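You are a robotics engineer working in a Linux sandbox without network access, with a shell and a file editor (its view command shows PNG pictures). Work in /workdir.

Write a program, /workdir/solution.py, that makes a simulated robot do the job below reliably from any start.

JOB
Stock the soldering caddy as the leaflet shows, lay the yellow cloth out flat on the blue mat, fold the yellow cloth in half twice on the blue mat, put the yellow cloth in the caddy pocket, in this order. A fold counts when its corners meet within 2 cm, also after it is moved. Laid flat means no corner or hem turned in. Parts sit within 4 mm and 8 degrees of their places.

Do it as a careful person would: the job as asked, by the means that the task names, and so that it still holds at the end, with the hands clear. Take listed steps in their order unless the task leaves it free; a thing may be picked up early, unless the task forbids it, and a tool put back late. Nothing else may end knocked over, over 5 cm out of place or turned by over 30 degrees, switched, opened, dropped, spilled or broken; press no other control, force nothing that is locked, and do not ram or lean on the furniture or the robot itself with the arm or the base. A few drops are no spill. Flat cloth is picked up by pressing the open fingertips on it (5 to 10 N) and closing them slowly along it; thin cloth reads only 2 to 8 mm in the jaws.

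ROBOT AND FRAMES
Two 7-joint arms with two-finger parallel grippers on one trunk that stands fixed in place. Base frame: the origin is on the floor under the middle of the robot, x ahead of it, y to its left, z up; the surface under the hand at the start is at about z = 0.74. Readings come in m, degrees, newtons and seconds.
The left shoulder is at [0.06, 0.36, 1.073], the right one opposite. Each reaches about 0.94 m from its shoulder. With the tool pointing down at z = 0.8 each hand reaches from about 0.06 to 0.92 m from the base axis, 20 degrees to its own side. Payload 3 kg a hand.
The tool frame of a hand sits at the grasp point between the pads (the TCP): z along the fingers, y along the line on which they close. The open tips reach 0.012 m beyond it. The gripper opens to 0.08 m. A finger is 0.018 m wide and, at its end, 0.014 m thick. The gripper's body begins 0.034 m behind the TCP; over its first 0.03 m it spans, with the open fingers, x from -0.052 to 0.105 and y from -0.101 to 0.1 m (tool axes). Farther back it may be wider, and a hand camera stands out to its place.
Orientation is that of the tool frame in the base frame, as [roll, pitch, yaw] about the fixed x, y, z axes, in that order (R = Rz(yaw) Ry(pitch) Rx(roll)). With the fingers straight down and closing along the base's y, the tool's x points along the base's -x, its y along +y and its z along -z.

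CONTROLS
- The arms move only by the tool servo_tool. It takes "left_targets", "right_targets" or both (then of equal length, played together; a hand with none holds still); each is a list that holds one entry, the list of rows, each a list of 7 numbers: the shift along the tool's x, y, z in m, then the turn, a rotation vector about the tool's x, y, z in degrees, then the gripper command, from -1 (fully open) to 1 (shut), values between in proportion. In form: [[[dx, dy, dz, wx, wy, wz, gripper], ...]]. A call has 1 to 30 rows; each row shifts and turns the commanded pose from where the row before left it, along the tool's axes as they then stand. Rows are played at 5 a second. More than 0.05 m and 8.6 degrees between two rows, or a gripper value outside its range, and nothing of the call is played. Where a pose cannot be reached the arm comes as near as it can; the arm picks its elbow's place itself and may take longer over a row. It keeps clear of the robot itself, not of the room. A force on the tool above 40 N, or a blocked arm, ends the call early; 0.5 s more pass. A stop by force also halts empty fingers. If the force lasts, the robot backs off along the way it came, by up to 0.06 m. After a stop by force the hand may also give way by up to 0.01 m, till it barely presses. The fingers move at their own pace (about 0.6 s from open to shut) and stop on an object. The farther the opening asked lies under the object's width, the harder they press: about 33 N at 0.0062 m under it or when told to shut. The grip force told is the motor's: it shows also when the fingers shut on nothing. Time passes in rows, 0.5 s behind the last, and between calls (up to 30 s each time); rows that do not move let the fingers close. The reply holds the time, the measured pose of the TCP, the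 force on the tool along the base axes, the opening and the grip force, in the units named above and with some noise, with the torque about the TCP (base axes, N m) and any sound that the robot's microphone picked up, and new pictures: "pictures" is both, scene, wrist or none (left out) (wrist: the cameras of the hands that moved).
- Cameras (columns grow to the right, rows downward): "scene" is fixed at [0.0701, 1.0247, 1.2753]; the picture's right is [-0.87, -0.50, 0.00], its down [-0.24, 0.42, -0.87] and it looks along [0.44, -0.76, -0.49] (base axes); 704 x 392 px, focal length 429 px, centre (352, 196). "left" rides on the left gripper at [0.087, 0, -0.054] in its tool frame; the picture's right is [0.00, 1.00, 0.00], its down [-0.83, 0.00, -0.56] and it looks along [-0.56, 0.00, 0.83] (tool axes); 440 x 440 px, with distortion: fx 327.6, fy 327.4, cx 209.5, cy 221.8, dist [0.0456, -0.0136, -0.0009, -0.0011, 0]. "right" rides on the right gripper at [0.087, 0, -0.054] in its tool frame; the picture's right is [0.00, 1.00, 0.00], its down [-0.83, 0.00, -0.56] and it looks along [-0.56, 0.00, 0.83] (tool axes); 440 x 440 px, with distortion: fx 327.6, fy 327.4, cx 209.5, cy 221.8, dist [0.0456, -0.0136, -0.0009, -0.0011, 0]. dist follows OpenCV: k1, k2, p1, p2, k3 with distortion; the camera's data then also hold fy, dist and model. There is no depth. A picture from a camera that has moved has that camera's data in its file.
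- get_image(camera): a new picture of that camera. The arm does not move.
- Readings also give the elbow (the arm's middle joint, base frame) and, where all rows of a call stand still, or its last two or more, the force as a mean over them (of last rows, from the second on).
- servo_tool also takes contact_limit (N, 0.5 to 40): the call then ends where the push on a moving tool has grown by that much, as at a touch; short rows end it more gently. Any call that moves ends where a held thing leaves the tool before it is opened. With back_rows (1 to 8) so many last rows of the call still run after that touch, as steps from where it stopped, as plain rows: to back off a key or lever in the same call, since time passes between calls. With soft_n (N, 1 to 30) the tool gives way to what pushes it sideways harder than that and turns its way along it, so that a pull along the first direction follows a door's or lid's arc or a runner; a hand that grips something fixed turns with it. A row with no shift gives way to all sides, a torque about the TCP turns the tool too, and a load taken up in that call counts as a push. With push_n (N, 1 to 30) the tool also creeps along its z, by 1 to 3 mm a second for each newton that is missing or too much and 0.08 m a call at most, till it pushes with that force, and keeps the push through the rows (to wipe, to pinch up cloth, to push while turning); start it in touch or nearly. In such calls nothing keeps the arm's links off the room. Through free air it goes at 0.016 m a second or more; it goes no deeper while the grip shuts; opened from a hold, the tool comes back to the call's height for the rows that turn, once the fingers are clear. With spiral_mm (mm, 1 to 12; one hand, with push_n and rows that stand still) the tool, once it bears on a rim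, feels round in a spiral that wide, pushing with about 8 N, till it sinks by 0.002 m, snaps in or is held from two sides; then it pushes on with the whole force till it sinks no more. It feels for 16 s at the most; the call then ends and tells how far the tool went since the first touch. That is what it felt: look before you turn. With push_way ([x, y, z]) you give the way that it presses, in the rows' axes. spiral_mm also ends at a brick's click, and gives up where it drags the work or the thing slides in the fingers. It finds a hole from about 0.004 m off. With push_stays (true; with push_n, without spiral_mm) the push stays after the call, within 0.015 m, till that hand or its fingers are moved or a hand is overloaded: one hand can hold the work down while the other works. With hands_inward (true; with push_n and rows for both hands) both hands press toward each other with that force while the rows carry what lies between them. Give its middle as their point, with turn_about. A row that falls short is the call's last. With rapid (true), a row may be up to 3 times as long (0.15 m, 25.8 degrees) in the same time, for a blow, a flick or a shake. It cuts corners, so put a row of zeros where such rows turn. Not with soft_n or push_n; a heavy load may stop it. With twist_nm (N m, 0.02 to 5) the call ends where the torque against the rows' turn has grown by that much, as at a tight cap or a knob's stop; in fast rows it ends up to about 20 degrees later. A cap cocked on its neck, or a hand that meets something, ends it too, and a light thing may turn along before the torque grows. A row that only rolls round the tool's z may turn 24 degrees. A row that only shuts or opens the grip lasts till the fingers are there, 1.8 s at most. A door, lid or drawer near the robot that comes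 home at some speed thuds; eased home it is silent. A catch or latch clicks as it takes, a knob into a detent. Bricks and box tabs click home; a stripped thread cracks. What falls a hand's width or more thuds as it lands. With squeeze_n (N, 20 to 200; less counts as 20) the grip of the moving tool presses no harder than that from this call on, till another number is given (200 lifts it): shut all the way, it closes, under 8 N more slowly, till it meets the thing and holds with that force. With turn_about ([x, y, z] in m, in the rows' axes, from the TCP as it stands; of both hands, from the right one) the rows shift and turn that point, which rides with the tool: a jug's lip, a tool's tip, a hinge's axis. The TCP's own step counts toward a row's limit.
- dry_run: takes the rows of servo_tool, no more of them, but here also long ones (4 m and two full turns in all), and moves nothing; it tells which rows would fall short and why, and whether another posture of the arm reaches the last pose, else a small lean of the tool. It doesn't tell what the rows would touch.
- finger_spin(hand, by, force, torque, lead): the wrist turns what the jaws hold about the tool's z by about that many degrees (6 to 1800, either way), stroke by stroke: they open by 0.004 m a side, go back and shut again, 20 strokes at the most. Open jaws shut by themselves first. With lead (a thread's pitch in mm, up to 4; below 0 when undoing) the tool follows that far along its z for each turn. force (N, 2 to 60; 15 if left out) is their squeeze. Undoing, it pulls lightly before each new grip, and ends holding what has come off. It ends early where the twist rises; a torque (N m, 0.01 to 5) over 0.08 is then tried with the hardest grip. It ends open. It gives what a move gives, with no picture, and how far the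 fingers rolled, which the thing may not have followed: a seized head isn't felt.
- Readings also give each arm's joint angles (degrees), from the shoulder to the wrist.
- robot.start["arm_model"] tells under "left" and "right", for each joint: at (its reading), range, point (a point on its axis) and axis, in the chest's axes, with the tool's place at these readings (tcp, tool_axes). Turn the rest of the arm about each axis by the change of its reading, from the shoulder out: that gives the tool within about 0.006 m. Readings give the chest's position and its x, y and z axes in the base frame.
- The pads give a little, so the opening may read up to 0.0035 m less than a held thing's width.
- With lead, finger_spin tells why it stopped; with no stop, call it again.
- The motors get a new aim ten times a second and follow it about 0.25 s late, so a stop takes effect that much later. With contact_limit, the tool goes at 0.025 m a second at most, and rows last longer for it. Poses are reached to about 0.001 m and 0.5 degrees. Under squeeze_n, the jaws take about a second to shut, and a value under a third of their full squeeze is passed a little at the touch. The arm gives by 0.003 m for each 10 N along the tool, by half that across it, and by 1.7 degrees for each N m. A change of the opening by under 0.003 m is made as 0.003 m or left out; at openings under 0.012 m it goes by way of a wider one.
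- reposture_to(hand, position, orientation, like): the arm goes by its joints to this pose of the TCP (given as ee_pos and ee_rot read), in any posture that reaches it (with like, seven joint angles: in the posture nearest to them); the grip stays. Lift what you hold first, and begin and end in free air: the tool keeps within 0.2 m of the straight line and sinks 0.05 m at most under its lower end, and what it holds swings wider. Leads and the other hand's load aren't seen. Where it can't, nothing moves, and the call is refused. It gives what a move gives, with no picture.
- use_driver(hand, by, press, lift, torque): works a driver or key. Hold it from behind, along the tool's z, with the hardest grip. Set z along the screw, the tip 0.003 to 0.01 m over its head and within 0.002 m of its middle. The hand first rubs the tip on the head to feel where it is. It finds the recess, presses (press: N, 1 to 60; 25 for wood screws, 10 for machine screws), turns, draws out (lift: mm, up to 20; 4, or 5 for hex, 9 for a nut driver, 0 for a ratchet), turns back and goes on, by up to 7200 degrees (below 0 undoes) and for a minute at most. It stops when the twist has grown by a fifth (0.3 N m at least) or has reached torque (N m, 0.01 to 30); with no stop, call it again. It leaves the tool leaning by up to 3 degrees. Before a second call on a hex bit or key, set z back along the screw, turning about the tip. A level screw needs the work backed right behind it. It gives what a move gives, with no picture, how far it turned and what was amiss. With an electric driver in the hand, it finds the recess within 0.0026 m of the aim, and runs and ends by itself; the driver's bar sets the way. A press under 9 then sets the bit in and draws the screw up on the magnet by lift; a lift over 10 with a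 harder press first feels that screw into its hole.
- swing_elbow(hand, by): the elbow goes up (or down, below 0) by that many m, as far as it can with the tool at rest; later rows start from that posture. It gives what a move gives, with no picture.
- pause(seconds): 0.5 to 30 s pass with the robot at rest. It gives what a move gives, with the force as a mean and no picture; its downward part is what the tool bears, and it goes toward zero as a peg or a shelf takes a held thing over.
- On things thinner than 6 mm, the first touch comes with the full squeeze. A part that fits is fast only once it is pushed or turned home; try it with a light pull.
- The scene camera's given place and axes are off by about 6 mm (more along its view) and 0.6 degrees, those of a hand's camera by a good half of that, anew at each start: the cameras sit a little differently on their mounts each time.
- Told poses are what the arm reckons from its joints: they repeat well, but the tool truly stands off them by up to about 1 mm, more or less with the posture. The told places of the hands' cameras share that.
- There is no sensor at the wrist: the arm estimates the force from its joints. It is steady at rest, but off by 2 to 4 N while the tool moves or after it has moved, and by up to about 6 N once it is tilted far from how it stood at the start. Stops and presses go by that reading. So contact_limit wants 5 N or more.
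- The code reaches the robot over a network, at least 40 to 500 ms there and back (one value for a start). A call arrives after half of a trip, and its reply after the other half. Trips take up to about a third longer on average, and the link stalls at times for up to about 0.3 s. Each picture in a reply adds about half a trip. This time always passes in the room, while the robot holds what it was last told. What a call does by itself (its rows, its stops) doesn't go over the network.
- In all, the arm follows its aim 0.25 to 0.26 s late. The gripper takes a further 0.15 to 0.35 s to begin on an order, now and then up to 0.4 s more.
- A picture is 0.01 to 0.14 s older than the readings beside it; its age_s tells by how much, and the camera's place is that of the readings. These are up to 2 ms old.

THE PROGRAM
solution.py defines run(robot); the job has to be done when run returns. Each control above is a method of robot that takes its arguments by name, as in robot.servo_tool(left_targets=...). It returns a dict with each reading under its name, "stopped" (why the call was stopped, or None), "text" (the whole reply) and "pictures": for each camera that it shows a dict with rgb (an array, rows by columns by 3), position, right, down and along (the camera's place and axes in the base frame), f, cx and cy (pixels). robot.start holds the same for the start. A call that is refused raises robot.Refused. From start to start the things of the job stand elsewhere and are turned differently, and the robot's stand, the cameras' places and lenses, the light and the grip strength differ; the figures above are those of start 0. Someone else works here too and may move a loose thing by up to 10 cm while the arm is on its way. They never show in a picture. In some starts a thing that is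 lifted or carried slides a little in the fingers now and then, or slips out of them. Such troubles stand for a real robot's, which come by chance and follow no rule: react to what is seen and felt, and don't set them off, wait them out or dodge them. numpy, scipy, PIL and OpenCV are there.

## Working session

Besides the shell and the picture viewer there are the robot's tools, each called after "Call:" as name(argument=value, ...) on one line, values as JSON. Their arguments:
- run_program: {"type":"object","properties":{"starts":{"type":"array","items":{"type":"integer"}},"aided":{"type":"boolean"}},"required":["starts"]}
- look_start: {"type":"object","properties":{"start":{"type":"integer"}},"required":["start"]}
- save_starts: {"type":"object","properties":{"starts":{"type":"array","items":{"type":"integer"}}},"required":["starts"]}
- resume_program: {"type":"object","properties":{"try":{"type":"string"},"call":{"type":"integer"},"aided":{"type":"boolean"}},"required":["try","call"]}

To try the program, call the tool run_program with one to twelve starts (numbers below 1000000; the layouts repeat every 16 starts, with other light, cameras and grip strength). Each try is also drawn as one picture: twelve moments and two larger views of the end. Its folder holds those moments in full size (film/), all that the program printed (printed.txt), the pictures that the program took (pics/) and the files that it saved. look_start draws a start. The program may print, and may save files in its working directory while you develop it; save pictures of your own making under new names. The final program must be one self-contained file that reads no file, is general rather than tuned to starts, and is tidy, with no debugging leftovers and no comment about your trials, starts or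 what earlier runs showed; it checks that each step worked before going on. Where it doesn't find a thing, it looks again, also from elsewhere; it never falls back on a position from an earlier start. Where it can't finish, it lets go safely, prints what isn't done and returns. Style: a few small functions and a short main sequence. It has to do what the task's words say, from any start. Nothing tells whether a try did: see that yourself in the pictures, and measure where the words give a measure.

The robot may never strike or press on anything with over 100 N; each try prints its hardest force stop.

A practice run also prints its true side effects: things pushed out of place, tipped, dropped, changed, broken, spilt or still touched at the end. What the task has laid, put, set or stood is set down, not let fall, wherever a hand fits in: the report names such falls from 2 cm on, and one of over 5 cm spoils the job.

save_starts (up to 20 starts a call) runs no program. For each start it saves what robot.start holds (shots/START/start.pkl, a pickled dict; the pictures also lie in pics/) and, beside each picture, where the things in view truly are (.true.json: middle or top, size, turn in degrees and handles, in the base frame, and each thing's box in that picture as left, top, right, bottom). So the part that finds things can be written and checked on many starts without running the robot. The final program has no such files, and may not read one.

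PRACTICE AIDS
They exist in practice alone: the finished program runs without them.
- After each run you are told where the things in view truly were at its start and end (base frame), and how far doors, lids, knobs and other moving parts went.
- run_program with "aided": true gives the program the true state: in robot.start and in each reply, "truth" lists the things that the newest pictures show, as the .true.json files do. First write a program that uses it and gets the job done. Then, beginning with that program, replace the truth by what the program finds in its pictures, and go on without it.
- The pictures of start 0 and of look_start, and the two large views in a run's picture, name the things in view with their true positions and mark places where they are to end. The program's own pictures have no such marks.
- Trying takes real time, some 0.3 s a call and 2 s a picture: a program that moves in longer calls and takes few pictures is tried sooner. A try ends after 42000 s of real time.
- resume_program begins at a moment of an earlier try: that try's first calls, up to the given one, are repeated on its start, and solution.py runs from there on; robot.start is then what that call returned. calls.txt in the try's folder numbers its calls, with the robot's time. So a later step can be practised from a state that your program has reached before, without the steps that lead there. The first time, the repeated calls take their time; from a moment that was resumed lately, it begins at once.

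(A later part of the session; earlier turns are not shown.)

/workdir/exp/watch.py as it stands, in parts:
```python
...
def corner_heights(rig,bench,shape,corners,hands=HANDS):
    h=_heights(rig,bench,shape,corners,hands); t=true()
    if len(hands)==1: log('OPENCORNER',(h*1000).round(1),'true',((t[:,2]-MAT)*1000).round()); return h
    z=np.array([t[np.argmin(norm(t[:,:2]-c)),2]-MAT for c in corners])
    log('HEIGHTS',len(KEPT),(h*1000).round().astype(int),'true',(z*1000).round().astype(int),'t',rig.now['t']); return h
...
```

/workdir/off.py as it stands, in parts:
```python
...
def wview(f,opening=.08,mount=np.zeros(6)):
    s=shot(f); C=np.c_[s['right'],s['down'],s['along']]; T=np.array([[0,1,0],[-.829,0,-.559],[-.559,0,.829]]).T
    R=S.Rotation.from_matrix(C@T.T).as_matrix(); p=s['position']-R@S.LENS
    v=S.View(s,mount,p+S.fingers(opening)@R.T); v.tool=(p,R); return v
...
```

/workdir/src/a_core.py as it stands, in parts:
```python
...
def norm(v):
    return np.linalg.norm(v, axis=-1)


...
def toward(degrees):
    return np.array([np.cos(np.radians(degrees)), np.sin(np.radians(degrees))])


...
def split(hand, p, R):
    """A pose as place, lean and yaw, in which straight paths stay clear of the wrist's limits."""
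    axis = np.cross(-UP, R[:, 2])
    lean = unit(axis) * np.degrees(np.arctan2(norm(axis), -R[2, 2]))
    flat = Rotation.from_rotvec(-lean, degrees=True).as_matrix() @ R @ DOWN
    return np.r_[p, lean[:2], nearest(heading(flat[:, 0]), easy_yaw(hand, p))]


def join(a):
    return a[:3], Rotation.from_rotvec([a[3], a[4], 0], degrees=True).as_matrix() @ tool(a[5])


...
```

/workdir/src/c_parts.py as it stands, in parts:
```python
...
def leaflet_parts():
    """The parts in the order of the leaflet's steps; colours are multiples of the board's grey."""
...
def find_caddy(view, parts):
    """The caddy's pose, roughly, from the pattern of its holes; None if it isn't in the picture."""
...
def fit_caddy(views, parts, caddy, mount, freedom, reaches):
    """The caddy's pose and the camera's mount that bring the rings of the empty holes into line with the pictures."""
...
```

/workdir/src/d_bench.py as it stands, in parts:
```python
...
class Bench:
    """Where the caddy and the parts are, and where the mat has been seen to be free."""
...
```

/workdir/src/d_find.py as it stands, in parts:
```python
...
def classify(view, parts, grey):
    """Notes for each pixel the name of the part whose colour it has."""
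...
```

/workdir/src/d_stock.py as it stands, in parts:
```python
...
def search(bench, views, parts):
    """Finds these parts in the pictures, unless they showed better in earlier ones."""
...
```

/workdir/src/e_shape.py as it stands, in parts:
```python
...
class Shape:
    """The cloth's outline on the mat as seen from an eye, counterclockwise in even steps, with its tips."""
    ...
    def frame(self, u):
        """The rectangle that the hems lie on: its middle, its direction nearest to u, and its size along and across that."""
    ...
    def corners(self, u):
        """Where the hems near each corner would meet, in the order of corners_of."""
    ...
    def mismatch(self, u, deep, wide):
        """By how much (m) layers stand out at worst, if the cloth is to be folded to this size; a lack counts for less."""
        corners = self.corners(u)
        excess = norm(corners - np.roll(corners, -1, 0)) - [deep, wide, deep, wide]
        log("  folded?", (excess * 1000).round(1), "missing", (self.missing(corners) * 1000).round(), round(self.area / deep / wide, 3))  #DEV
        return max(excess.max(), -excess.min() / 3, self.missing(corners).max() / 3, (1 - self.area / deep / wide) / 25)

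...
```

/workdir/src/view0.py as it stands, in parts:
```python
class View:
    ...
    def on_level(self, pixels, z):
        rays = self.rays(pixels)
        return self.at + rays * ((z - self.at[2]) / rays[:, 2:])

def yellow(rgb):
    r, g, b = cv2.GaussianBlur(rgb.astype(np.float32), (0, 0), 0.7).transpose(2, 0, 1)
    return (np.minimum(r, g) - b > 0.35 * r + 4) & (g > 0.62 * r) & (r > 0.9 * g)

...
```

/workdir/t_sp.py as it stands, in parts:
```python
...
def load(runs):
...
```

View /workdir/v/m.png

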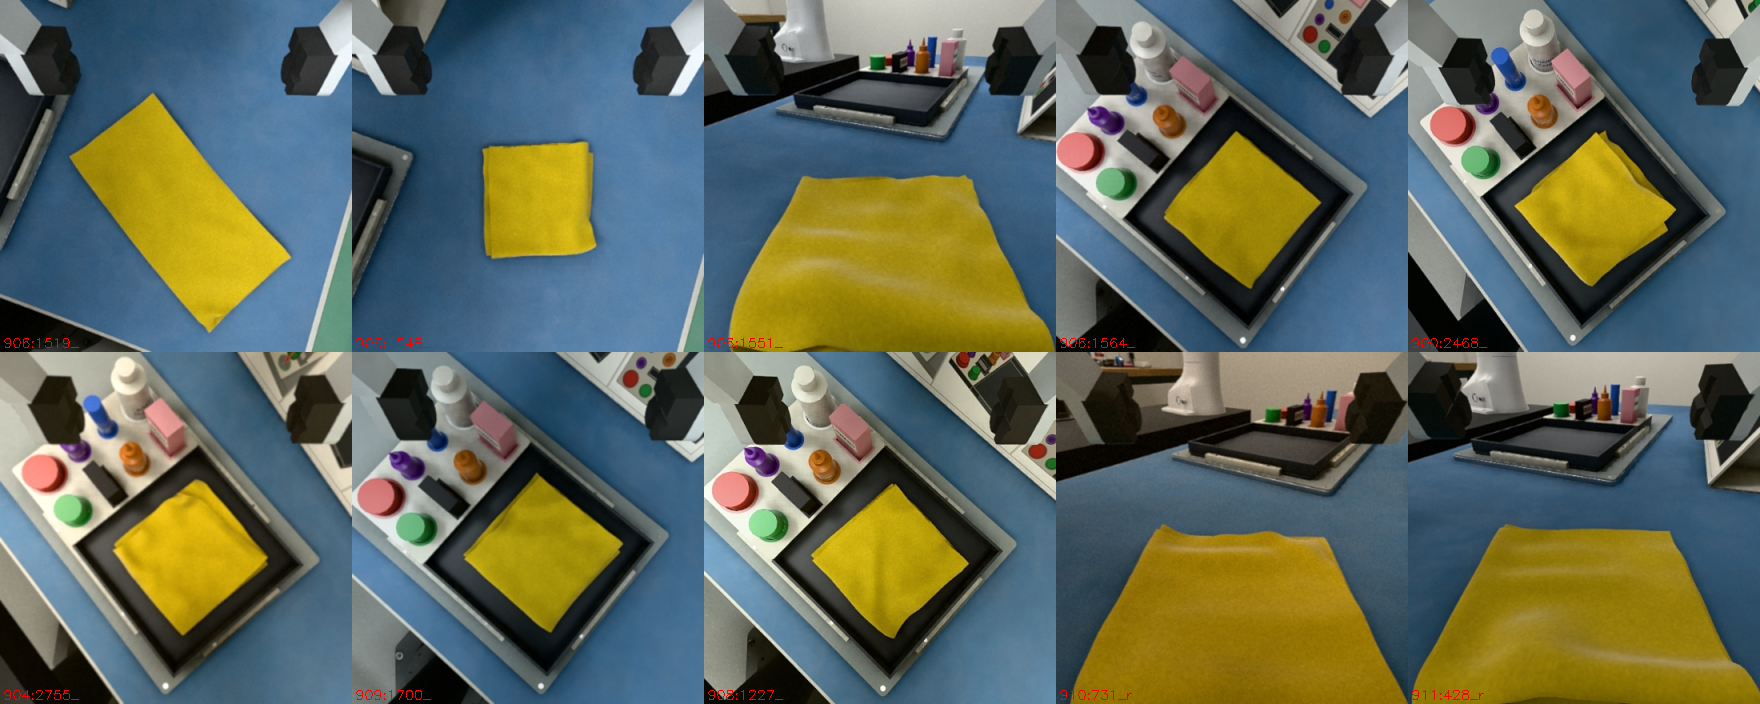

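```bash
cd /workdir && cat > t_pz.py <<'E'
import sys,re,glob,numpy as np
def P(l): return np.c_[np.array(eval(re.search(r' xy (\[\[.*?\]\])',l)[1])),eval(re.search(r' z (\[.*?\])',l)[1])].astype(float)
rows=[]
for r in sys.argv[1:]:
  for f in sorted(glob.glob('runs/%s_start*/log.txt'%r)):
    L=open(f).read().split('\n'); tw=None
    for k,l in enumerate(L):
        if l.startswith('TWICE gaps'): tw=P(l)
        if l.startswith('POCKET gaps'):
            c=P(l); c=c[np.argsort(c[:,2])]; d3=max(np.linalg.norm(a-b) for a in c for b in c)
            t=tw[np.argsort(tw[:,2])]
            rows.append((d3,'%s 3d%3d z %s dx %s dy %s | twice 3d %d z %s'%(f[5:8]+'_'+f[14:17],d3,c[:,2].astype(int),(c[:,0]-c[-1,0]).astype(int),(c[:,1]-c[-1,1]).astype(int),max(np.linalg.norm(a-b) for a in t for b in t),t[:,2].astype(int))))
for _,r in sorted(rows): print(r)
E
python3 t_pz.py 053 054 055 056; cat runs/057_start906/printed.txt | head; ls runs/057_start906/film | head -20
```

```text
053_831 3d 10 z [15 17 18 22] dx [-3  4  5  0] dy [7 6 5 0] | twice 3d 14 z [1 3 5 7]
054_837 3d 11 z [15 17 20 21] dx [-8 -2  0  0] dy [ 5  6 -1  0] | twice 3d 13 z [1 1 4 6]
053_828 3d 11 z [15 16 24 26] dx [-2 -1  2  0] dy [ 1  3 -1  0] | twice 3d 14 z [ 1  2 10 10]
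054_839 3d 11 z [15 18 21 25] dx [-4 -1  1  0] dy [-4 -4  2  0] | twice 3d 13 z [ 1  4  7 10]
055_851 3d 11 z [15 17 22 24] dx [-6 -1  0  0] dy [ 4  5 -3  0] | twice 3d 15 z [1 2 8 9]
054_842 3d 11 z [15 16 22 25] dx [-2  3  6  0] dy [ 4  6 -1  0] | twice 3d 14 z [ 1  2  7 11]
055_861 3d 12 z [15 17 18 21] dx [-5  3  5  0] dy [1 1 7 0] | twice 3d 15 z [1 2 3 6]
054_847 3d 12 z [15 15 20 23] dx [-1 -9  1  0] dy [ 3  2 -1  0] | twice 3d 18 z [1 1 6 9]
053_818 3d 13 z [18 22 22 25] dx [-10   1   2   0] dy [4 6 1 0] | twice 3d 17 z [ 2  6  8 10]
054_843 3d 13 z [15 23 27 27] dx [-6 -1 -4  0] dy [-1 -3 -1  0] | twice 3d 15 z [ 1  8 12 12]
055_849 3d 14 z [15 18 20 26] dx [ 3 -6  7  0] dy [7 3 8 0] | twice 3d 44 z [ 1  2  9 17]
053_818 3d 14 z [15 15 16 20] dx [-7 -4 -1  0] dy [-2 11 11  0] | twice 3d 19 z [1 1 1 6]
053_820 3d 15 z [15 17 23 23] dx [-6 -1  1  0] dy [-5 -5  6  0] | twice 3d 21 z [ 1  2  9 10]
054_843 3d 15 z [15 17 24 26] dx [-9 -1  0  0] dy [6 6 0 0] | twice 3d 13 z [1 2 8 9]
053_831 3d 15 z [15 15 25 26] dx [-9  1  3  0] dy [4 2 4 0] | twice 3d 26 z [ 1  1  7 11]
055_859 3d 15 z [15 15 15 27] dx [-10   1   1   0] dy [-1  9 -3  0] | twice 3d 16 z [ 1  1  1 14]
053_816 3d 15 z [15 15 22 28] dx [ 0 -8  0  0] dy [ 8  4 11  0] | twice 3d 20 z [ 1  1  4 10]
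053_822 3d 16 z [15 20 23 25] dx [-6 -3  0  0] dy [-11   4  -1   0] | twice 3d 18 z [ 1  5 11 11]
053_824 3d 18 z [15 21 25 27] dx [-11  -3   0   0] dy [8 6 1 0] | twice 3d 18 z [ 1  6 11 11]
053_824 3d 18 z [15 17 23 24] dx [-7  9 10  0] dy [5 2 7 0] | twice 3d 17 z [1 2 8 9]
055_853 3d 20 z [15 15 16 26] dx [-4  2 -1  0] dy [ 2 17  3  0] | twice 3d 22 z [ 1  1  1 11]
053_827 3d 21 z [15 15 17 19] dx [-17   3   4   0] dy [6 0 3 0] | twice 3d 11 z [1 2 4 8]
054_837 3d 22 z [15 16 19 21] dx [ 6  9 14  0] dy [-3  1 17  0] | twice 3d 21 z [1 1 5 7]
054_833 3d 22 z [15 16 18 35] dx [-3  3  7  0] dy [ 9 11  4  0] | twice 3d 19 z [ 1  1  2 19]
054_844 3d 22 z [15 19 20 33] dx [ 7 14 10  0] dy [ 8 10 12  0] | twice 3d 22 z [ 1  4  4 17]
053_816 3d 22 z [15 17 24 28] dx [-9 -3  0  0] dy [16 18 15  0] | twice 3d 18 z [ 1  3 10 16]
055_854 3d 22 z [15 15 19 21] dx [  2 -17   2   0] dy [ 4  1 13  0] | twice 3d 16 z [1 1 5 8]
053_817 3d 22 z [15 15 25 26] dx [-6 13 12  0] dy [ 2 -7 -8  0] | twice 3d 39 z [ 1 11 13 19]
054_835 3d 25 z [15 20 28 28] dx [-21  -3  -4   0] dy [ 7 -1 -2  0] | twice 3d 19 z [ 1  5 14 14]
00_0s.png
01_78s.png
02_173s.png
03_337s.png
04_651s.png
05_902s.png
06_1376s.png
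07_1897s.png
08_2461s.png
09_2877s.png
10_3359s.png
11_3826s.png
```

```bash
cd /workdir && cat > t_zc.py <<'E'
import cv2,glob,os,numpy as np
ims=[]
for s in (906,901,902,905,908,909,910,911):
    f=sorted(glob.glob(f'runs/057_start{s}/pics/*_right.png'),key=lambda f:int(os.path.basename(f).split('_')[0]))[-1]
    im=cv2.imread(f)[::-1,::-1]; b,g,r=im.astype(float).transpose(2,0,1)
    m=np.uint8((np.minimum(r,g)-b>.35*r+4)&(g>.62*r)&(r>.9*g)); o=max(cv2.findContours(m,0,1)[0],key=cv2.contourArea)[:,0]; x,y=o[o[:,1].argmin()]
    c=cv2.resize(im[y-15:y+65,x-45:x+45],None,fx=4.5,fy=4.5,interpolation=cv2.INTER_CUBIC); cv2.putText(c,str(s),(4,18),0,.6,(0,0,255),2); ims.append(c)
cv2.imwrite('v/m.png',np.vstack([np.hstack(ims[:4]),np.hstack(ims[4:])]))
E
python3 t_zc.py
```

```text
(no output)
```

View /workdir/v/m.png

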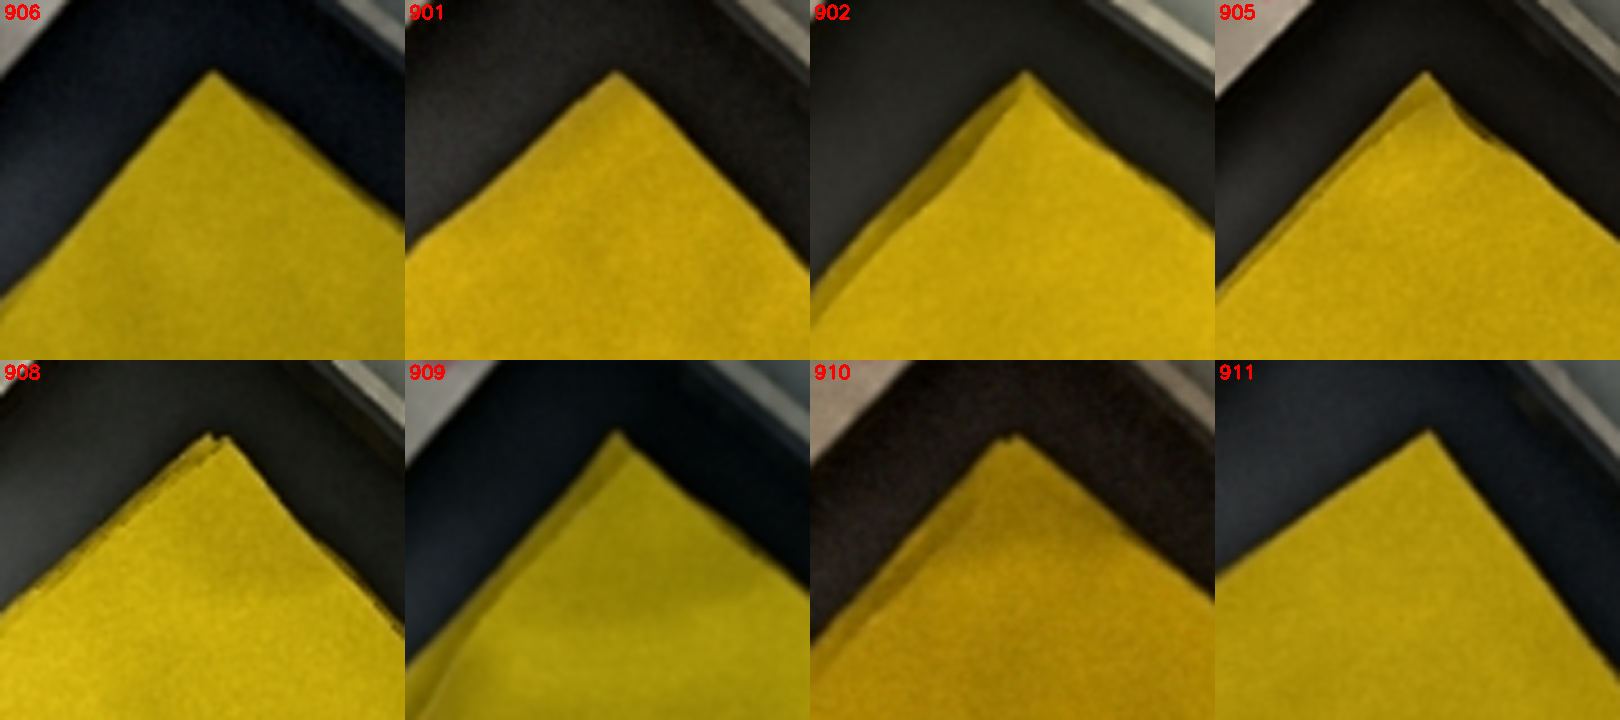

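View /workdir/runs/057_start906/film.png

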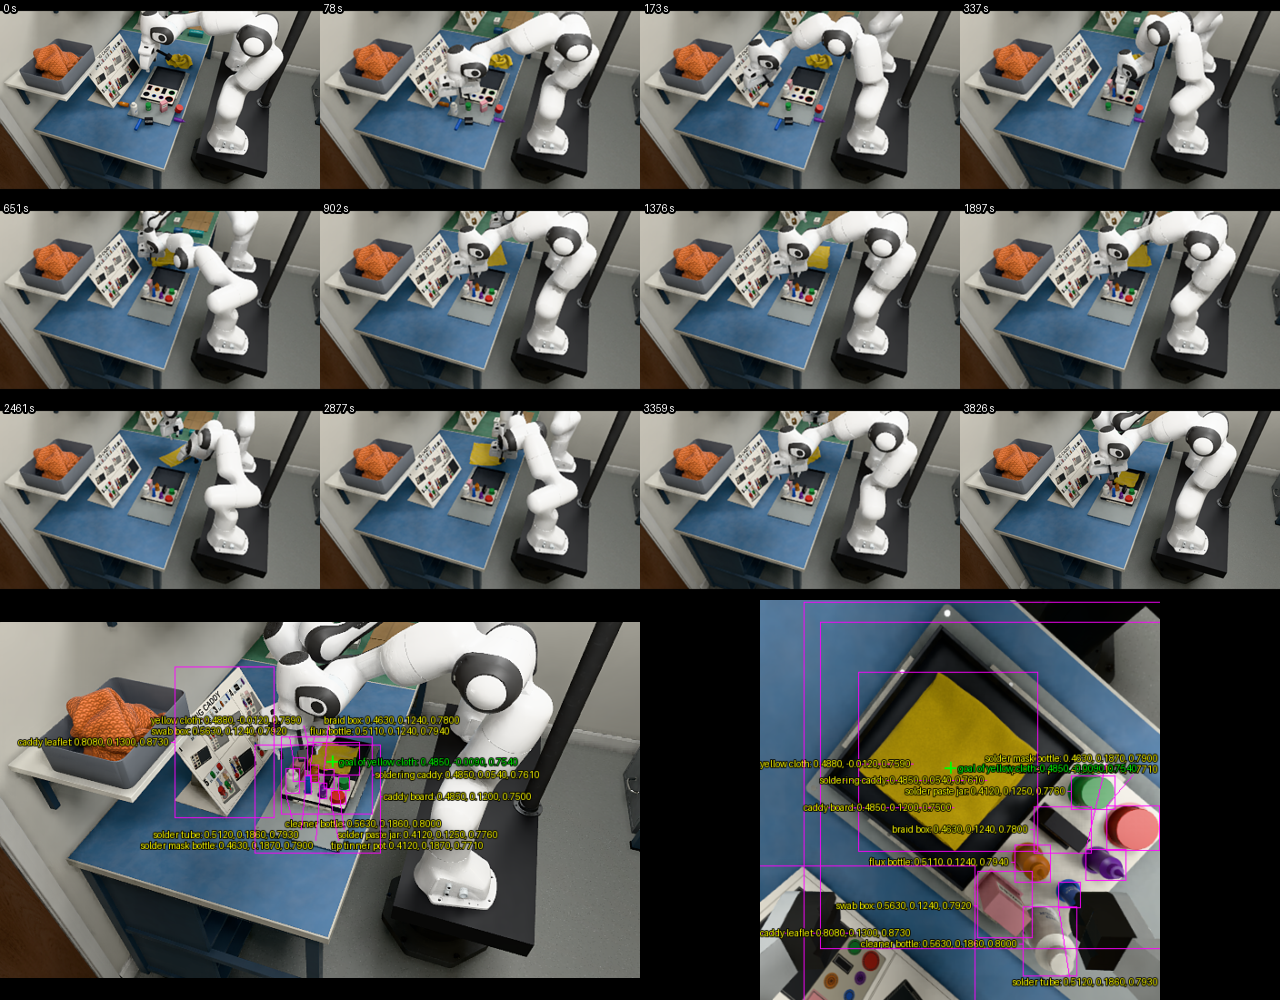

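```bash
cd /workdir && cat > t_tw.py <<'E'
from off import *
import warnings; warnings.simplefilter('ignore')
np.set_printoptions(precision=1,suppress=True,linewidth=200)
class Rg:
    def __init__(s,v): s.v=v
    def travel(s,*a): pass
    def view(s,h): return s.v
def shape(v,h):
    o,_=cv2.findContours(S.yellow(v).astype(np.uint8),cv2.RETR_EXTERNAL,cv2.CHAIN_APPROX_NONE)
    return S.Shape(v.on_level(max(o,key=cv2.contourArea)[:,0],S.MAT+h)[:,:2],v.at)
for st in sys.argv[1:]:
    R='/workdir/runs/057_start'+st
    allp=sorted(glob.glob(R+'/pics/*.png'),key=lambda f:int(os.path.basename(f).split('_')[0]))[3:]
    ts=[float(l.split()[1]) for l in open(R+'/calls.txt') if 'get_image' in l]
    parts=S.leaflet_parts(); z=np.zeros(6); views=[wview(f) for f in allp[:7]]
    caddy=S.find_caddy(views[0],parts)
    caddy,ml=S.fit_caddy(views[1:],parts,caddy,z,np.r_[.01,.01,.0002,0,0,.05,S.MOUNT],(14,8,4,2,2))
    bench=S.Bench(caddy,parts,[S.classify(v,parts,np.array([120.,120,120])) for v in views[-1:]])
    rs=[(f,t) for f,t in zip(allp,ts) if 'right' in f]
    mr=S.fit_caddy([wview(f) for f,_ in rs[:3]],parts,caddy,z,np.r_[0.0005, 0.0005, 0.0002, 0, 0, 0.002, S.MOUNT],(14,8,4,2,2))[1]
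    H=[json.load(open(f[:-3]+'json'))['position'][2]-S.MAT for f,_ in rs]
    for k,(f,t) in enumerate(rs):
        if k<3 or not .36<H[k]<.39: continue
        v=wview(f,.08,mr); s=shape(v,.005)
        if S.norm(s.middle-bench.pocket)<.1:
            s=shape(v,S.HOLE_FLOOR-S.MAT+.005); print(st,'%5d'%t,'      POCKET mis %.1f'%(1000*s.mismatch(S.toward(0),S.SIDE/2,S.SIDE/2)),'END'*(k==len(rs)-1)); continue
        size=s.frame(S.toward(20))[2]
        if size.max()>.24: print(st,'%5d'%t,'ONCE mis %.1f'%(1000*s.mismatch(S.toward(50),S.SIDE,S.SIDE/2))); continue
        c=s.corners(S.toward(20)); h=np.nan
        if k+1<len(rs) and H[k+1]<.2: h=S.corner_heights(Rg(wview(rs[k+1][0],.08,mr)),bench,s,c,['right'])[1]*1000
        print(st,'%5d'%t,'   TWICE mis %.1f h %.1f'%(1000*s.mismatch(S.toward(20),S.SIDE/2,S.SIDE/2),h))
E
time (python3 t_tw.py 900 901 902 904 905 > /tmp/a.txt 2>&1 & python3 t_tw.py 906 908 909 910 911 903 > /tmp/b.txt 2>&1; wait); cat /tmp/a.txt /tmp/b.txt
```

```text
900   870 ONCE mis 2.0
900   936    TWICE mis 10.7 h nan
900  2326 ONCE mis 1.5
900  2398    TWICE mis 7.3 h nan
900  4350 ONCE mis 1.6
900  4415 ONCE mis 9.3
900  5117 ONCE mis 2.0
900  5201    TWICE mis 14.3 h nan
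900  5598 ONCE mis 4.7
900  5659 ONCE mis 8.8
900  5987 ONCE mis 1.1
900  6053    TWICE mis 7.8 h 5.0
900  6080    TWICE mis 4.8 h 7.5
900  6126       POCKET mis 12.9 END
901  1154 ONCE mis 3.3
901  1218    TWICE mis 6.3 h 8.5
901  1260       POCKET mis 7.0 END
902  1311 ONCE mis 1.1
902  1382    TWICE mis 5.0 h 5.0
902  1424       POCKET mis 8.4 END
904   898 ONCE mis 6.5
904  6389 ONCE mis 2.7
904  6429 ONCE mis 3.0
904  6795 ONCE mis 4.9
904  6864    TWICE mis 6.5 h 17.0
904  6892    TWICE mis 3.8 h 20.0
904  6924    TWICE mis 4.7 h 14.0
904  6972       POCKET mis 10.5 END
905  1199 ONCE mis 2.0
905  1266    TWICE mis 6.7 h 10.5
905  1307       POCKET mis 6.1 END
906  2435 ONCE mis 1.4
906  2507    TWICE mis 7.0 h nan
906  3246 ONCE mis 1.7
906  3321    TWICE mis 9.5 h nan
906  3711 ONCE mis 2.5
906  3783    TWICE mis 4.6 h 11.5
906  3826       POCKET mis 6.5 END
908  2456 ONCE mis 2.8
908  2524    TWICE mis 4.7 h 8.0
908  2569       POCKET mis 4.7 END
909  3995 ONCE mis 2.0
909  4068    TWICE mis 4.8 h 10.0
909  4096    TWICE mis 4.2 h 11.5
909  4137       POCKET mis 7.4 END
910  1449 ONCE mis 1.5
910  1511    TWICE mis 4.8 h 5.0
910  1553       POCKET mis 8.0 END
911   686 ONCE mis 3.0
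911   754    TWICE mis 4.2 h 8.5
911   797       POCKET mis 5.7 END
903  6461 ONCE mis 4.0
903  6544 ONCE mis 6.7
903  7175 ONCE mis 2.4
903  7245 ONCE mis 7.2
real	0m16.225s
user	0m29.789s
sys	0m0.507s
```

```bash
cd /workdir && time (python3 t_903b.py 904 > /tmp/a.txt 2>&1 & python3 t_903b.py 903 > /tmp/b.txt 2>&1; wait); cut -c1-170 /tmp/a.txt | head -110
```

```text
904 corner [ 0.25  -0.031] flat [ 0.47  -0.241] 22 margins [0.111 0.003 0.282 0.062 0.003] mount [-0.    -0.002 -0.001 -0.005  0.002  0.002]
  774 412_ * a0.984 f11 lack -2 short [ 9 14  8  7] h [ 9.5  4.5  5.  13. ] off [ 15 -13] ang -2 m [133  14 279  76   3]  
  838 434_   a0.988 f11 lack -2 short [10 15  0  6] h [1.  5.  4.5 9. ] off [ 13 -13] ang -2 m [131  11 279  74   3] FLAT 
  898    FOLD
 1163 560_ * a0.955 f12 lack 23 short [14 18 36  7] h [ 9.5  7.  18.5 15.5] off [ 7 10] ang 2 m [106  17 279  52  17]  
 1240 587_   a0.946 f14 lack 24 short [17  6 37  5] h [nan nan nan nan] off [1 7] ang 2 m [105  13 275  56  13]  
 1290 608_ * a0.967 f12 lack  7 short [15  3 20  7] h [14.   8.5  2.  13.5] off [-7 -9] ang -4 m [117 -15 288  68 -15]  BADPLACE
 1382 639_   a0.982 f11 lack  8 short [13  4 20  6] h [nan nan nan nan] off [-11 -10] ang -5 m [116 -21 287  70 -21]  BADPLACE
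 1438 662_ * a0.987 f12 lack  1 short [14  2  8 11] h [ 4.   0.  14.5  4.5] off [-9  8] ang 3 m [100   1 274  56   1]  
 1488 682_   a0.999 f12 lack  4 short [16 -2  2  5] h [nan nan nan nan] off [-7  7] ang 3 m [ 99   5 276  56   5]  
 1541 704_ * a0.999 f12 lack -0 short [11  3  4  0] h [13.5 11.5  0.   9. ] off [ 4 17] ang -4 m [103  -7 287  44  -7]  BADPLACE
 1602 727_   a0.986 f13 lack  7 short [11  2 20  6] h [nan nan nan nan] off [-2 10] ang -5 m [105 -18 288  50 -18]  BADPLACE
 1656 750_ * a0.998 f11 lack  3 short [ -6  -3  15 -56] h [ 0.  15.5  7.5  9. ] off [-40  22] ang 10 m [ 58   0 292  38   0]  
 1734 775_   a1.028 f 4 lack -9 short [-14  -3   3 -56] h [ 0.  14.   0.5  0.5] off [-45  19] ang 10 m [ 58  -1 287  42  -1]  
 1761 790_   a1.022 f 6 lack -6 short [-20  -2   3 -47] h [ 0.  13.5  2.5  2.5] off [-40  13] ang 10 m [ 74  -1 256  56  -1]  
 1828 817_ * a0.991 f11 lack -2 short [ 8  3 11  1] h [15.  11.   0.   7.5] off [ 4 27] ang -4 m [ 95  -8 286  32  -8]  BADPLACE
 1893 840_   a0.989 f11 lack  4 short [12  0 17  5] h [nan nan nan nan] off [-1 23] ang -5 m [ 95 -16 288  36 -16]  BADPLACE
 1943 861_ * a0.879 f35 lack 24 short [31 -3 36  4] h [ 1.5  0.  10.5 20. ] off [-16   7] ang 1 m [ 97 -12 279  56 -12]  BADPLACE
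 2021 887_   a0.890 f33 lack 24 short [31 -2 36  3] h [nan nan nan nan] off [-13   7] ang 1 m [ 97  -6 279  56  -6]  BADPLACE
 2198 956_ * a0.927 f41 lack 48 short [-52  34  61  50] h [ 0.   0.  10.5  5. ] off [-104  -14] ang -30 m [ 101 -193  239   86 -193]  BADPLACE
 2237 975_   a0.992 f54 lack 42 short [-40  31   9   7] h [nan nan nan nan] off [-122  -19] ang -30 m [ 100 -220  247   90 -220]  BADPLACE
 2292 997_ * a0.901 f25 lack 24 short [ 3 47 27 13] h [ 4.5  5.  14.5 10. ] off [ -5 -39] ang -14 m [161 -44 250  88 -44]  BADPLACE
 2356 1021   a0.917 f18 lack 16 short [ 2 39 20 11] h [nan nan nan nan] off [ -3 -40] ang -14 m [160 -41 255  88 -41]  BADPLACE
 2406 1043 * a0.907 f21 lack 21 short [17 23 16 44] h [ 5.   3.  10.5 16.5] off [  0 -32] ang -9 m [150 -23 257  95 -23]  BADPLACE
 2491 1067   a0.972 f14 lack 13 short [16  3 25  3] h [nan nan nan nan] off [ -8 -36] ang -7 m [140 -19 287  96 -19]  BADPLACE
 2541 1088 * a0.895 f23 lack 20 short [33 20 14  7] h [ 8.5 12.   0.   8. ] off [ 12 -39] ang -17 m [171 -34 263  65 -34]  BADPLACE
 2603 1111   a0.916 f20 lack 21 short [34 17  9  6] h [nan nan nan nan] off [ 11 -41] ang -16 m [171 -35 267  67 -35]  BADPLACE
 2653 1133 * a0.964 f22 lack 10 short [ 9  8  6 32] h [17.5  5.   0.   9. ] off [8 9] ang -3 m [115  -2 273  54  -2]  
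 2710 1152   a0.970 f23 lack 10 short [11  8  3 32] h [nan nan nan nan] off [8 8] ang -3 m [115  -3 274  56  -3]  
 2770 1174 * a0.947 f25 lack 21 short [18  4 34 25] h [18.5  0.   0.  12.5] off [ 5 18] ang 1 m [100   9 280  44   9]  
 2812 1194   a0.931 f26 lack 22 short [31  3 35 17] h [nan nan nan nan] off [ 1 16] ang -1 m [101   0 281  46   0]  
 2862 1214 * a0.963 f17 lack  6 short [18  4 15  4] h [13.  18.5  1.   6. ] off [ 5 18] ang -3 m [100   0 289  42   0]  
 2923 1236   a0.980 f17 lack  5 short [18  4 15  2] h [nan nan nan nan] off [ 5 19] ang -3 m [100  -1 288  42  -1]  
 3290 1365 * a0.892 f28 lack 45 short [ 4 68 34 14] h [12.5 10.  15.5 20. ] off [-59  13] ang -17 m [  92 -119  236   62 -119]  BADPLACE
 3360 1392   a0.892 f29 lack 40 short [ 0 63 44 16] h [nan nan nan nan] off [-59  14] ang -17 m [  91 -116  233   62 -116]  BADPLACE
 3420 1415 * a0.884 f29 lack 19 short [-1 26 11 42] h [19.5 14.5  2.  14.5] off [11 21] ang 1 m [114  10 228  54  10]  
 3490 1439   a0.869 f31 lack 20 short [ 0 25 22 43] h [nan nan nan nan] off [ 6 18] ang 2 m [115   4 221  58   4]  
 3543 1459 * a0.947 f14 lack 21 short [ 9 27 34  8] h [ 2.  13.5 11.5  3.5] off [8 0] ang -5 m [121   0 273  64   0]  
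 3583 1476   a0.945 f14 lack 23 short [ 9 28 35  7] h [nan nan nan nan] off [7 0] ang -5 m [121  -2 273  64  -2]  
 3686 1514 * a0.949 f12 lack  7 short [20 19 17 12] h [13. 16. 13.  7.] off [7 3] ang -4 m [117  -2 277  60  -2]  
 3762 1540   a0.936 f16 lack  9 short [21 16 21  9] h [nan nan nan nan] off [3 3] ang -3 m [114  -3 275  60  -3]  
 3817 1562 * a0.990 f17 lack  7 short [ 2 -4 20 20] h [ 8. 14.  4.  5.] off [-6  3] ang 0 m [104   0 284  58   0]  
 3895 1589   a0.986 f16 lack  8 short [ 0  0 21 17] h [nan nan nan nan] off [-6  4] ang 0 m [104  -2 285  56  -2]  
 3944 1610 * a0.959 f16 lack 16 short [ 4 17 28  7] h [ 2.  10.   9.  11.5] off [  1 -15] ang -10 m [133 -26 283  76 -26]  BADPLACE
 4005 1637   a0.929 f18 lack 49 short [ 4  4 61  7] h [nan nan nan nan] off [  8 -15] ang -8 m [135 -11 278  78 -11]  BADPLACE
 4140 1688 * a0.931 f27 lack 16 short [ 3 30  9 39] h [10.   1.5 11.5 11.5] off [16 13] ang 1 m [117  16 255  56  16]  
 4216 1713   a0.922 f28 lack 18 short [ 6 20 12 41] h [nan nan nan nan] off [20 16] ang -0 m [117  22 257  52  22]  
 4320 1750 * a0.933 f15 lack 27 short [14 -6 40 22] h [17.  13.5 15.5 11.5] off [ 4 19] ang 2 m [ 99  10 279  44  10]  
 4398 1777   a0.926 f16 lack 23 short [17 -7 36 20] h [nan nan nan nan] off [ 8 18] ang 4 m [102  19 273  46  19]  
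 4445 1797 * a0.967 f13 lack  2 short [-42  25  10 -12] h [ 0.  10.5  5.  17. ] off [-32  12] ang -0 m [ 87 -24 263  56 -24]  BADPLACE
 4529 1823   a0.967 f11 lack  2 short [ 1 25 13 11] h [13.  12.   4.5  6.5] off [-28  13] ang -1 m [ 88 -29 271  52 -29]  BADPLACE
 4578 1840   a0.962 f12 lack  3 short [16 24 11  5] h [nan nan nan nan] off [-27  14] ang -2 m [ 87 -30 273  50 -30]  BADPLACE
 4761 1906 * a0.953 f14 lack  4 short [ 8 27 14 20] h [ 7.   8.   3.5 17. ] off [-2 -2] ang 1 m [115   3 264  68   3]  
 4847 1932   a0.957 f15 lack  4 short [11 27 10 13] h [nan nan nan nan] off [-5 -1] ang 1 m [111   1 269  66   1]  
 4897 1952 * a1.010 f29 lack 16 short [-41   7   5  32] h [6.5 9.  6.  9.5] off [-69  41] ang -11 m [ 44 -97 282  20 -97]  BADPLACE
 4938 1972   a1.013 f39 lack 26 short [-52   6   7  45] h [nan nan nan nan] off [-71  40] ang -11 m [ 43 -95 279  22 -95]  BADPLACE
 5170 2054 * a0.962 f11 lack  8 short [20 18  8  1] h [12.5 15.   9.   5.5] off [-27  19] ang 7 m [ 77  -4 267  46  -4]  BADPLACE
 5222 2077   a0.961 f10 lack  8 short [21 18  8  0] h [nan nan nan nan] off [-27  20] ang 7 m [ 77  -4 269  46  -4]  BADPLACE
 5276 2099 * a0.899 f22 lack 12 short [25 27  6 20] h [13.5  8.5  2.5  8.5] off [-4  8] ang -2 m [112  -9 250  62  -9]  BADPLACE
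 5326 2119   a0.901 f22 lack 15 short [28 27  5 20] h [nan nan nan nan] off [-4  8] ang -3 m [111 -10 253  60 -10]  BADPLACE
 5377 2139 * a0.971 f12 lack 12 short [25  9  7  4] h [ 2.5  7.5  3.5 13.5] off [ 6 10] ang 3 m [106  15 277  54  15]  
 5427 2158   a0.973 f12 lack 11 short [23 10  3  5] h [nan nan nan nan] off [ 6 10] ang 3 m [106  14 278  52  14]  
 5478 2180 * a0.917 f18 lack 21 short [34  9 14 24] h [13.5 13.   1.  16.5] off [-4 19] ang -2 m [ 99  -7 267  46  -7]  BADPLACE
 5565 2208   a0.954 f15 lack 14 short [26  3 13 23] h [nan nan nan nan] off [-7 21] ang -3 m [ 94 -14 279  42 -14]  BADPLACE
 5614 2229 * a0.955 f13 lack 13 short [25 17 12 -2] h [ 9.  10.   1.5  7. ] off [-15  21] ang 5 m [ 84   0 276  42   0]  
 5663 2248   a0.956 f14 lack 10 short [23 18 11  0] h [nan nan nan nan] off [-14  21] ang 5 m [ 84   0 276  42   0]  
 5715 2269 * a0.978 f12 lack  6 short [18  2  6 16] h [11.   9.   0.5  8.5] off [ 8 -5] ang -7 m [125 -10 286  64 -10]  BADPLACE
 5764 2291   a0.978 f12 lack  8 short [20  2  7 16] h [nan nan nan nan] off [ 8 -4] ang -7 m [125 -10 286  64 -10]  BADPLACE
 5808 2310 * a0.976 f12 lack 17 short [29 17  7 -1] h [ 3.5 12.   4.   8. ] off [-43  32] ang -5 m [ 63 -60 288  28 -60]  BADPLACE
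 5835 2323   a0.977 f12 lack 15 short [28 19  5  1] h [nan nan nan nan] off [-43  32] ang -5 m [ 63 -60 288  28 -60]  BADPLACE
 5885 2343 * a0.936 f16 lack 14 short [26  3 19 29] h [13.   6.   1.5 14. ] off [-18  -3] ang -1 m [105 -16 274  66 -16]  BADPLACE
 5940 2361   a0.942 f16 lack 19 short [32  0 17 27] h [nan nan nan nan] off [-20  -3] ang -3 m [105 -25 278  66 -25]  BADPLACE
 6332 2503 * a0.948 f20 lack  7 short [ 9 23 15 23] h [4.  6.5 0.  2. ] off [ 18 -16] ang -5 m [140  10 277  78  -1] FLAT 
 6389    FOLD
 6429    FOLD
 6664 2635 * a0.939 f17 lack 19 short [12 10 31 26] h [ 7.   1.5  0.  10.5] off [-11 -33] ang -11 m [142 -36 275  96 -36]  BADPLACE
 6736 2665 * a0.949 f22 lack  9 short [13 21 19 12] h [12.   9.5 10.5  3. ] off [-18  12] ang 7 m [ 89   4 265  54   4] FLAT 
 6795    FOLD
 6864    FOLD
 6892    FOLD
 6924    FOLD
 6972    FOLD
real	0m12.289s
user	0m22.985s
sys	0m0.715s
```

```bash
cd /workdir && for s in 901 902 905 910 911 908 903; do d=runs/057_start$s; echo $s $(tail -1 $d/calls.txt | cut -d' ' -f2) sol $(stat -c %y $d/solution.py | cut -c9-19) first $(stat -c %y $(ls -tr $d/pics/*.png | head -1) | cut -c9-19) last $(stat -c %y $(ls -t $d/pics/*.png | head -1) | cut -c9-19) film $(stat -c %y $d/film.png | cut -c9-19); done; for r in 051 052; do for f in runs/${r}_start*/log.txt; do echo $f $(grep -a "real" $f | grep -a "^==" | tail -1 | grep -o " t [0-9.]* real [0-9]*") "|" $(grep -a "real" $f | tail -1 | grep -o " t [0-9.]* real [0-9]*"); done; done; for r in 058 059 060; do grep -a real runs/${r}_start907/log.txt | tail -1 | cut -c1-60; done; cat build.sh; cat lint.py
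```

```text
901 1260.3 sol 02 05:50:36 first 01 00:00:00 last 01 00:00:00 film 01 00:00:00
902 1424.2 sol 02 05:50:40 first 01 00:00:00 last 01 00:00:00 film 01 00:00:00
905 1307.2 sol 02 05:50:34 first 01 00:00:00 last 01 00:00:00 film 01 00:00:00
910 1553.5 sol 02 05:50:40 first 01 00:00:00 last 01 00:00:00 film 01 00:00:00
911 797.4 sol 02 05:50:09 first 01 00:00:00 last 01 00:00:00 film 01 00:00:00
908 2569.6 sol 02 05:50:10 first 01 00:00:00 last 01 00:00:00 film 01 00:00:00
903 7509.1 sol 02 05:50:10 first 01 00:00:00 last 01 00:00:00 film 01 00:00:00
runs/051_start777/log.txt t 362.4 real 334 | t 3296.3 real 4759
runs/051_start779/log.txt t 333.1 real 294 | t 3320.6 real 4683
runs/051_start780/log.txt t 1160.3 real 1031 | t 3331.2 real 4163
runs/051_start781/log.txt t 305.2 real 278 | t 2305.6 real 3523
runs/051_start783/log.txt t 344.2 real 316 | t 3244.9 real 4953
runs/051_start784/log.txt t 435.0 real 356 | t 3214.7 real 3839
runs/051_start785/log.txt t 357.6 real 307 | t 2660.7 real 3375
runs/051_start786/log.txt t 401.7 real 356 | t 2410.0 real 3504
runs/051_start788/log.txt t 448.6 real 386 | t 3402.6 real 5014
runs/051_start789/log.txt t 288.6 real 272 | t 2648.7 real 3775
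runs/051_start790/log.txt t 335.1 real 322 | t 3263.3 real 4925
runs/051_start792/log.txt t 379.1 real 325 | t 2380.8 real 3308
runs/052_start800/log.txt t 248.9 real 294 | t 3274.2 real 4758
runs/052_start801/log.txt t 1123.7 real 997 | t 3082.6 real 3700
runs/052_start802/log.txt t 374.7 real 432 | t 3260.0 real 4421
runs/052_start803/log.txt t 379.5 real 438 | t 2359.1 real 3060
runs/052_start805/log.txt t 362.2 real 419 | t 2594.7 real 3664
runs/052_start806/log.txt t 320.5 real 382 | t 3249.2 real 5400
runs/052_start807/log.txt t 443.5 real 484 | t 3425.3 real 4474
runs/052_start809/log.txt t 350.0 real 423 | t 3302.2 real 4481
runs/052_start810/log.txt t 560.4 real 618 | t 2606.0 real 3326
runs/052_start811/log.txt t 298.9 real 365 | t 3203.3 real 4417
runs/052_start813/log.txt t 344.8 real 402 | t 3217.5 real 4801
runs/052_start814/log.txt t 212.4 real 261 | t 2675.1 real 4035
  down 0.0277 t 711.8 real 779 | l [0.6563, 0.5293, 0.7997] 
== braid box t 552.8 real 440
== mask bottle t 528.2 real 398
#!/bin/bash
cd /workdir; for f in "$@"; do cat $f; echo; echo; done > solution.py; python3 -m py_compile solution.py && wc -l solution.py
import ast,re,builtins,symtable
s=open('solution.py').read(); t=ast.parse(s)
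names=[n.id for n in ast.walk(t) if isinstance(n,ast.Name) and isinstance(n.ctx,ast.Load)]+[n.attr for n in ast.walk(t) if isinstance(n,ast.Attribute) and isinstance(n.ctx,ast.Load)]
top=symtable.symtable(s,'s','exec'); G={x.get_name() for x in top.get_symbols() if x.is_assigned() or x.is_imported() or x.is_namespace()}
print('unused globals',[g for g in G if g not in names and g!='run'])
print('unused methods',[f.name for c in t.body if isinstance(c,ast.ClassDef) for f in c.body if isinstance(f,ast.FunctionDef) and f.name not in names and not f.name.startswith('__')])
print('unused attrs',{n.attr for n in ast.walk(t) if isinstance(n,ast.Attribute) and isinstance(n.ctx,ast.Store) and n.attr not in names})
def walk(tb):
    for x in tb.get_symbols():
        if x.is_global() and x.is_referenced() and x.get_name() not in G and not hasattr(builtins,x.get_name()): print('UNDEFINED',tb.get_name(),x.get_name())
    for c in tb.get_children(): walk(c)
walk(top)
for f in ast.walk(t):
    if isinstance(f,ast.FunctionDef):
        used={n.id for n in ast.walk(f) if isinstance(n,ast.Name) and isinstance(n.ctx,ast.Load)}
        st={n.id for n in ast.walk(f) if isinstance(n,ast.Name) and isinstance(n.ctx,ast.Store)}|{a.arg for a in f.args.args}
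        u=st-used-{'_','self','attempt'}
        if u: print('unused in',f.name,u)
import collections
d=collections.Counter([n.name for n in t.body if isinstance(n,(ast.FunctionDef,ast.ClassDef))]+[x.id for n in t.body if isinstance(n,ast.Assign) for g in n.targets for x in ast.walk(g) if isinstance(x,ast.Name)])
print('twice',[k for k,v in d.items() if v>1])
print('long',[(i+1,len(l)) for i,l in enumerate(s.split('\n')) if len(l)>150])
print('dev',re.findall(r'\b(?:log|say|gaps|cl|tell|aimed|note_truth|open)\(',s), 'truth' in s)
```

```bash
cd /workdir && cat > t_rg.py <<'E'
import glob,re,collections,numpy as np
C=collections.Counter(); rows=[]
for f in sorted(glob.glob('runs/05[1-5]_start*/log.txt')):
    L=open(f,errors='ignore').read().split('\n'); re_=[]
    for k,l in enumerate(L):
        if 'REGRIP' in l: re_.append(l.split()[-1])
        if l.startswith('pinched'):
            kind=' '.join(l.split()[1:3]); ok='PINCH FAILED' not in L[k+1]
            C[kind,tuple(re_),ok]+=1
            if kind=='Ridge 1':
                st=[float(x) for x in re.search(r'stretch \[(.*?)\]',l)[1].split()]; w=[float(x) for x in re.findall(r' w ([\d.e-]+)',l)]
                F=[eval(x)[2] for x in re.findall(r' F (\[.*?\])',l)]
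                rows.append((st[-1],f[5:8]+'_'+f[14:17],w,F,re_,ok))
            re_=[]
for k,v in sorted(C.items()): print(k,v)
for r in sorted(rows): 
    if r[0]<.065 or r[4]: print(r)
E
python3 t_rg.py; sed -n 2030,2050p runs/057_start903/calls.txt
```

```text
('HemRidge 2', (), False) 11
('HemRidge 2', (), True) 85
('HemRidge 2', ('left',), True) 6
('Pinch 1', (), False) 1
('Pinch 1', (), True) 1121
('Pinch 1', ('left',), False) 21
('Pinch 1', ('left',), True) 7
('Pinch 1', ('left', 'right'), False) 1
('Pinch 1', ('right',), False) 13
('Pinch 1', ('right',), True) 8
('Ridge 1', (), False) 1
('Ridge 1', (), True) 103
('Ridge 1', ('left',), True) 1
('Ridge 1', ('right',), True) 3
('Ridge 2', (), True) 38
('Ridge 2', ('left',), True) 2
('Ridge 2', ('right',), True) 9
('Ridge 4', (), True) 44
('Ridge 4', ('right',), True) 2
(0.02, '051_788', [0.0027, 0.0029], [6.4, 6.4], [], True)
(0.02, '051_788', [0.0031, 0.0025], [4.5, 4.2], [], True)
(0.02, '053_824', [0.003, 0.0027], [7.2, 6.0], [], True)
(0.03, '051_781', [0.0028, 0.0028], [4.4, 4.6], [], True)
(0.03, '051_788', [0.0029, 0.0022], [3.9, 4.5], ['left'], True)
(0.03, '051_788', [0.0083, 0.0029], [1.2, 1.1], [], True)
(0.03, '053_820', [0.0027, 0.0027], [4.4, 7.4], [], True)
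(0.03, '053_820', [0.003, 0.0027], [6.0, 6.5], [], True)
(0.03, '053_824', [0.0027, 0.0027], [4.3, 3.9], [], True)
(0.03, '054_836', [0.0029, 0.0025], [6.5, 4.9], [], True)
(0.03, '054_836', [0.0071, 0.0019], [6.0, 5.8], [], True)
(0.03, '054_844', [0.003, 0.0027], [5.9, 7.4], [], True)
(0.03, '054_847', [0.003, 0.0018], [4.9, 5.3], [], False)
(0.03, '054_847', [0.003, 0.0027], [6.0, 4.4], [], True)
(0.03, '055_851', [0.0028, 0.0028], [6.5, 3.3], [], True)
(0.03, '055_855', [0.0023, 0.0022], [-1.4, -1.9], [], True)
(0.04, '051_780', [0.0027, 0.0027], [6.0, 5.1], [], True)
(0.04, '051_783', [0.0027, 0.0025], [5.0, 4.9], [], True)
(0.04, '051_783', [0.0029, 0.0025], [5.5, 4.9], [], True)
(0.04, '051_792', [0.0028, 0.0025], [4.7, 5.4], [], True)
(0.04, '051_792', [0.0028, 0.0025], [6.4, 5.9], [], True)
(0.04, '052_803', [0.0024, 0.0022], [-0.9, -1.9], [], True)
(0.04, '052_803', [0.003, 0.0032], [5.6, 4.6], [], True)
(0.04, '052_810', [0.0027, 0.0027], [6.4, 5.7], [], True)
(0.04, '053_828', [0.0023, 0.0022], [4.4, 5.0], [], True)
(0.04, '053_831', [0.0026, 0.002], [5.1, 10.0], [], True)
(0.04, '053_831', [0.0026, 0.0026], [5.2, 3.8], [], True)
(0.04, '054_837', [0.0029, 0.0029], [6.6, 6.0], [], True)
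(0.04, '054_839', [0.0029, 0.0043], [5.8, 4.1], [], True)
(0.04, '054_844', [0.0029, 0.0025], [4.6, 4.7], [], True)
(0.05, '051_780', [0.0023, 0.0027], [5.5, 9.4], [], True)
(0.05, '051_780', [0.0029, 0.0026], [5.6, 8.1], [], True)
(0.05, '051_781', [0.0028, 0.0025], [5.4, 8.4], [], True)
(0.05, '051_783', [0.0027, 0.0021], [1.4, 0.5], [], True)
(0.05, '051_783', [0.0029, 0.0025], [5.2, 5.1], [], True)
(0.05, '052_810', [0.0023, 0.0021], [5.6, 5.2], [], True)
(0.05, '052_810', [0.0025, 0.0025], [4.7, 4.8], [], True)
(0.05, '053_828', [0.0029, 0.0025], [5.9, 3.3], [], True)
(0.05, '054_835', [0.0024, 0.0028], [0.8, 1.8], [], True)
(0.05, '054_837', [0.0031, 0.0031], [4.3, 4.1], [], True)
(0.05, '054_842', [0.0024, 0.0024], [6.3, 4.9], [], True)
(0.05, '054_842', [0.0027, 0.0027], [-0.2, -0.7], [], True)
(0.05, '055_853', [0.0031, 0.0027], [6.2, 4.9], [], True)
(0.06, '051_777', [0.0022, 0.0028], [4.7, 6.2], [], True)
(0.06, '051_783', [0.0027, 0.0025], [5.0, 4.8], [], True)
(0.06, '051_785', [0.003, 0.0022], [5.8, 5.8], [], True)
(0.06, '051_789', [0.0029, 0.0026], [6.0, 5.3], [], True)
(0.06, '052_801', [0.0029, 0.0027], [0.6, 2.0], ['right'], True)
(0.06, '052_805', [0.0023, 0.0035], [3.7, 6.1], [], True)
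(0.06, '052_805', [0.0027, 0.0026], [5.9, 4.8], [], True)
(0.06, '052_806', [0.003, 0.0042], [5.8, 5.5], [], True)
(0.06, '052_807', [0.0031, 0.0024], [0.6, -1.0], [], True)
(0.06, '052_807', [0.0031, 0.0031], [6.8, 5.0], [], True)
(0.06, '052_813', [0.0024, 0.0029], [-2.8, 0.1], [], True)
(0.06, '052_814', [0.0029, 0.0029], [5.4, 3.7], [], True)
(0.06, '053_817', [0.0029, 0.0029], [6.0, 8.3], [], True)
(0.06, '053_818', [0.0025, 0.0024], [-1.1, 0.7], [], True)
(0.06, '053_821', [0.0027, 0.0027], [5.6, 7.6], [], True)
(0.06, '055_857', [0.0023, 0.0023], [6.4, 3.9], [], True)
(0.06, '055_857', [0.0031, 0.0026], [5.3, 3.8], [], True)
(0.06, '055_861', [0.003, 0.011], [5.6, 5.8], ['right'], True)
(0.06, '055_862', [0.0022, 0.0022], [-1.8, -0.6], [], True)
(0.07, '054_843', [0.0026, 0.0029], [0.8, 1.1], ['right'], True)
2030 5552.8 s servo_tool
2031 5553.1 s get_image
2032 5556.9 s servo_tool
2033 5561.5 s servo_tool
2034 5561.8 s get_image
2035 5564.6 s servo_tool
2036 5567.3 s servo_tool
2037 5569.8 s servo_tool
2038 5575.6 s servo_tool
2039 5577.2 s servo_tool
2040 5579.1 s servo_tool
2041 5583.9 s servo_tool
2042 5590.4 s servo_tool
2043 5592.4 s servo_tool
2044 5593.4 s servo_tool
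2045 5597.6 s servo_tool
2046 5601.8 s servo_tool
2047 5603.8 s reposture_to
2048 5604.1 s get_image
2049 5606.1 s servo_tool
2050 5607.1 s servo_tool
```

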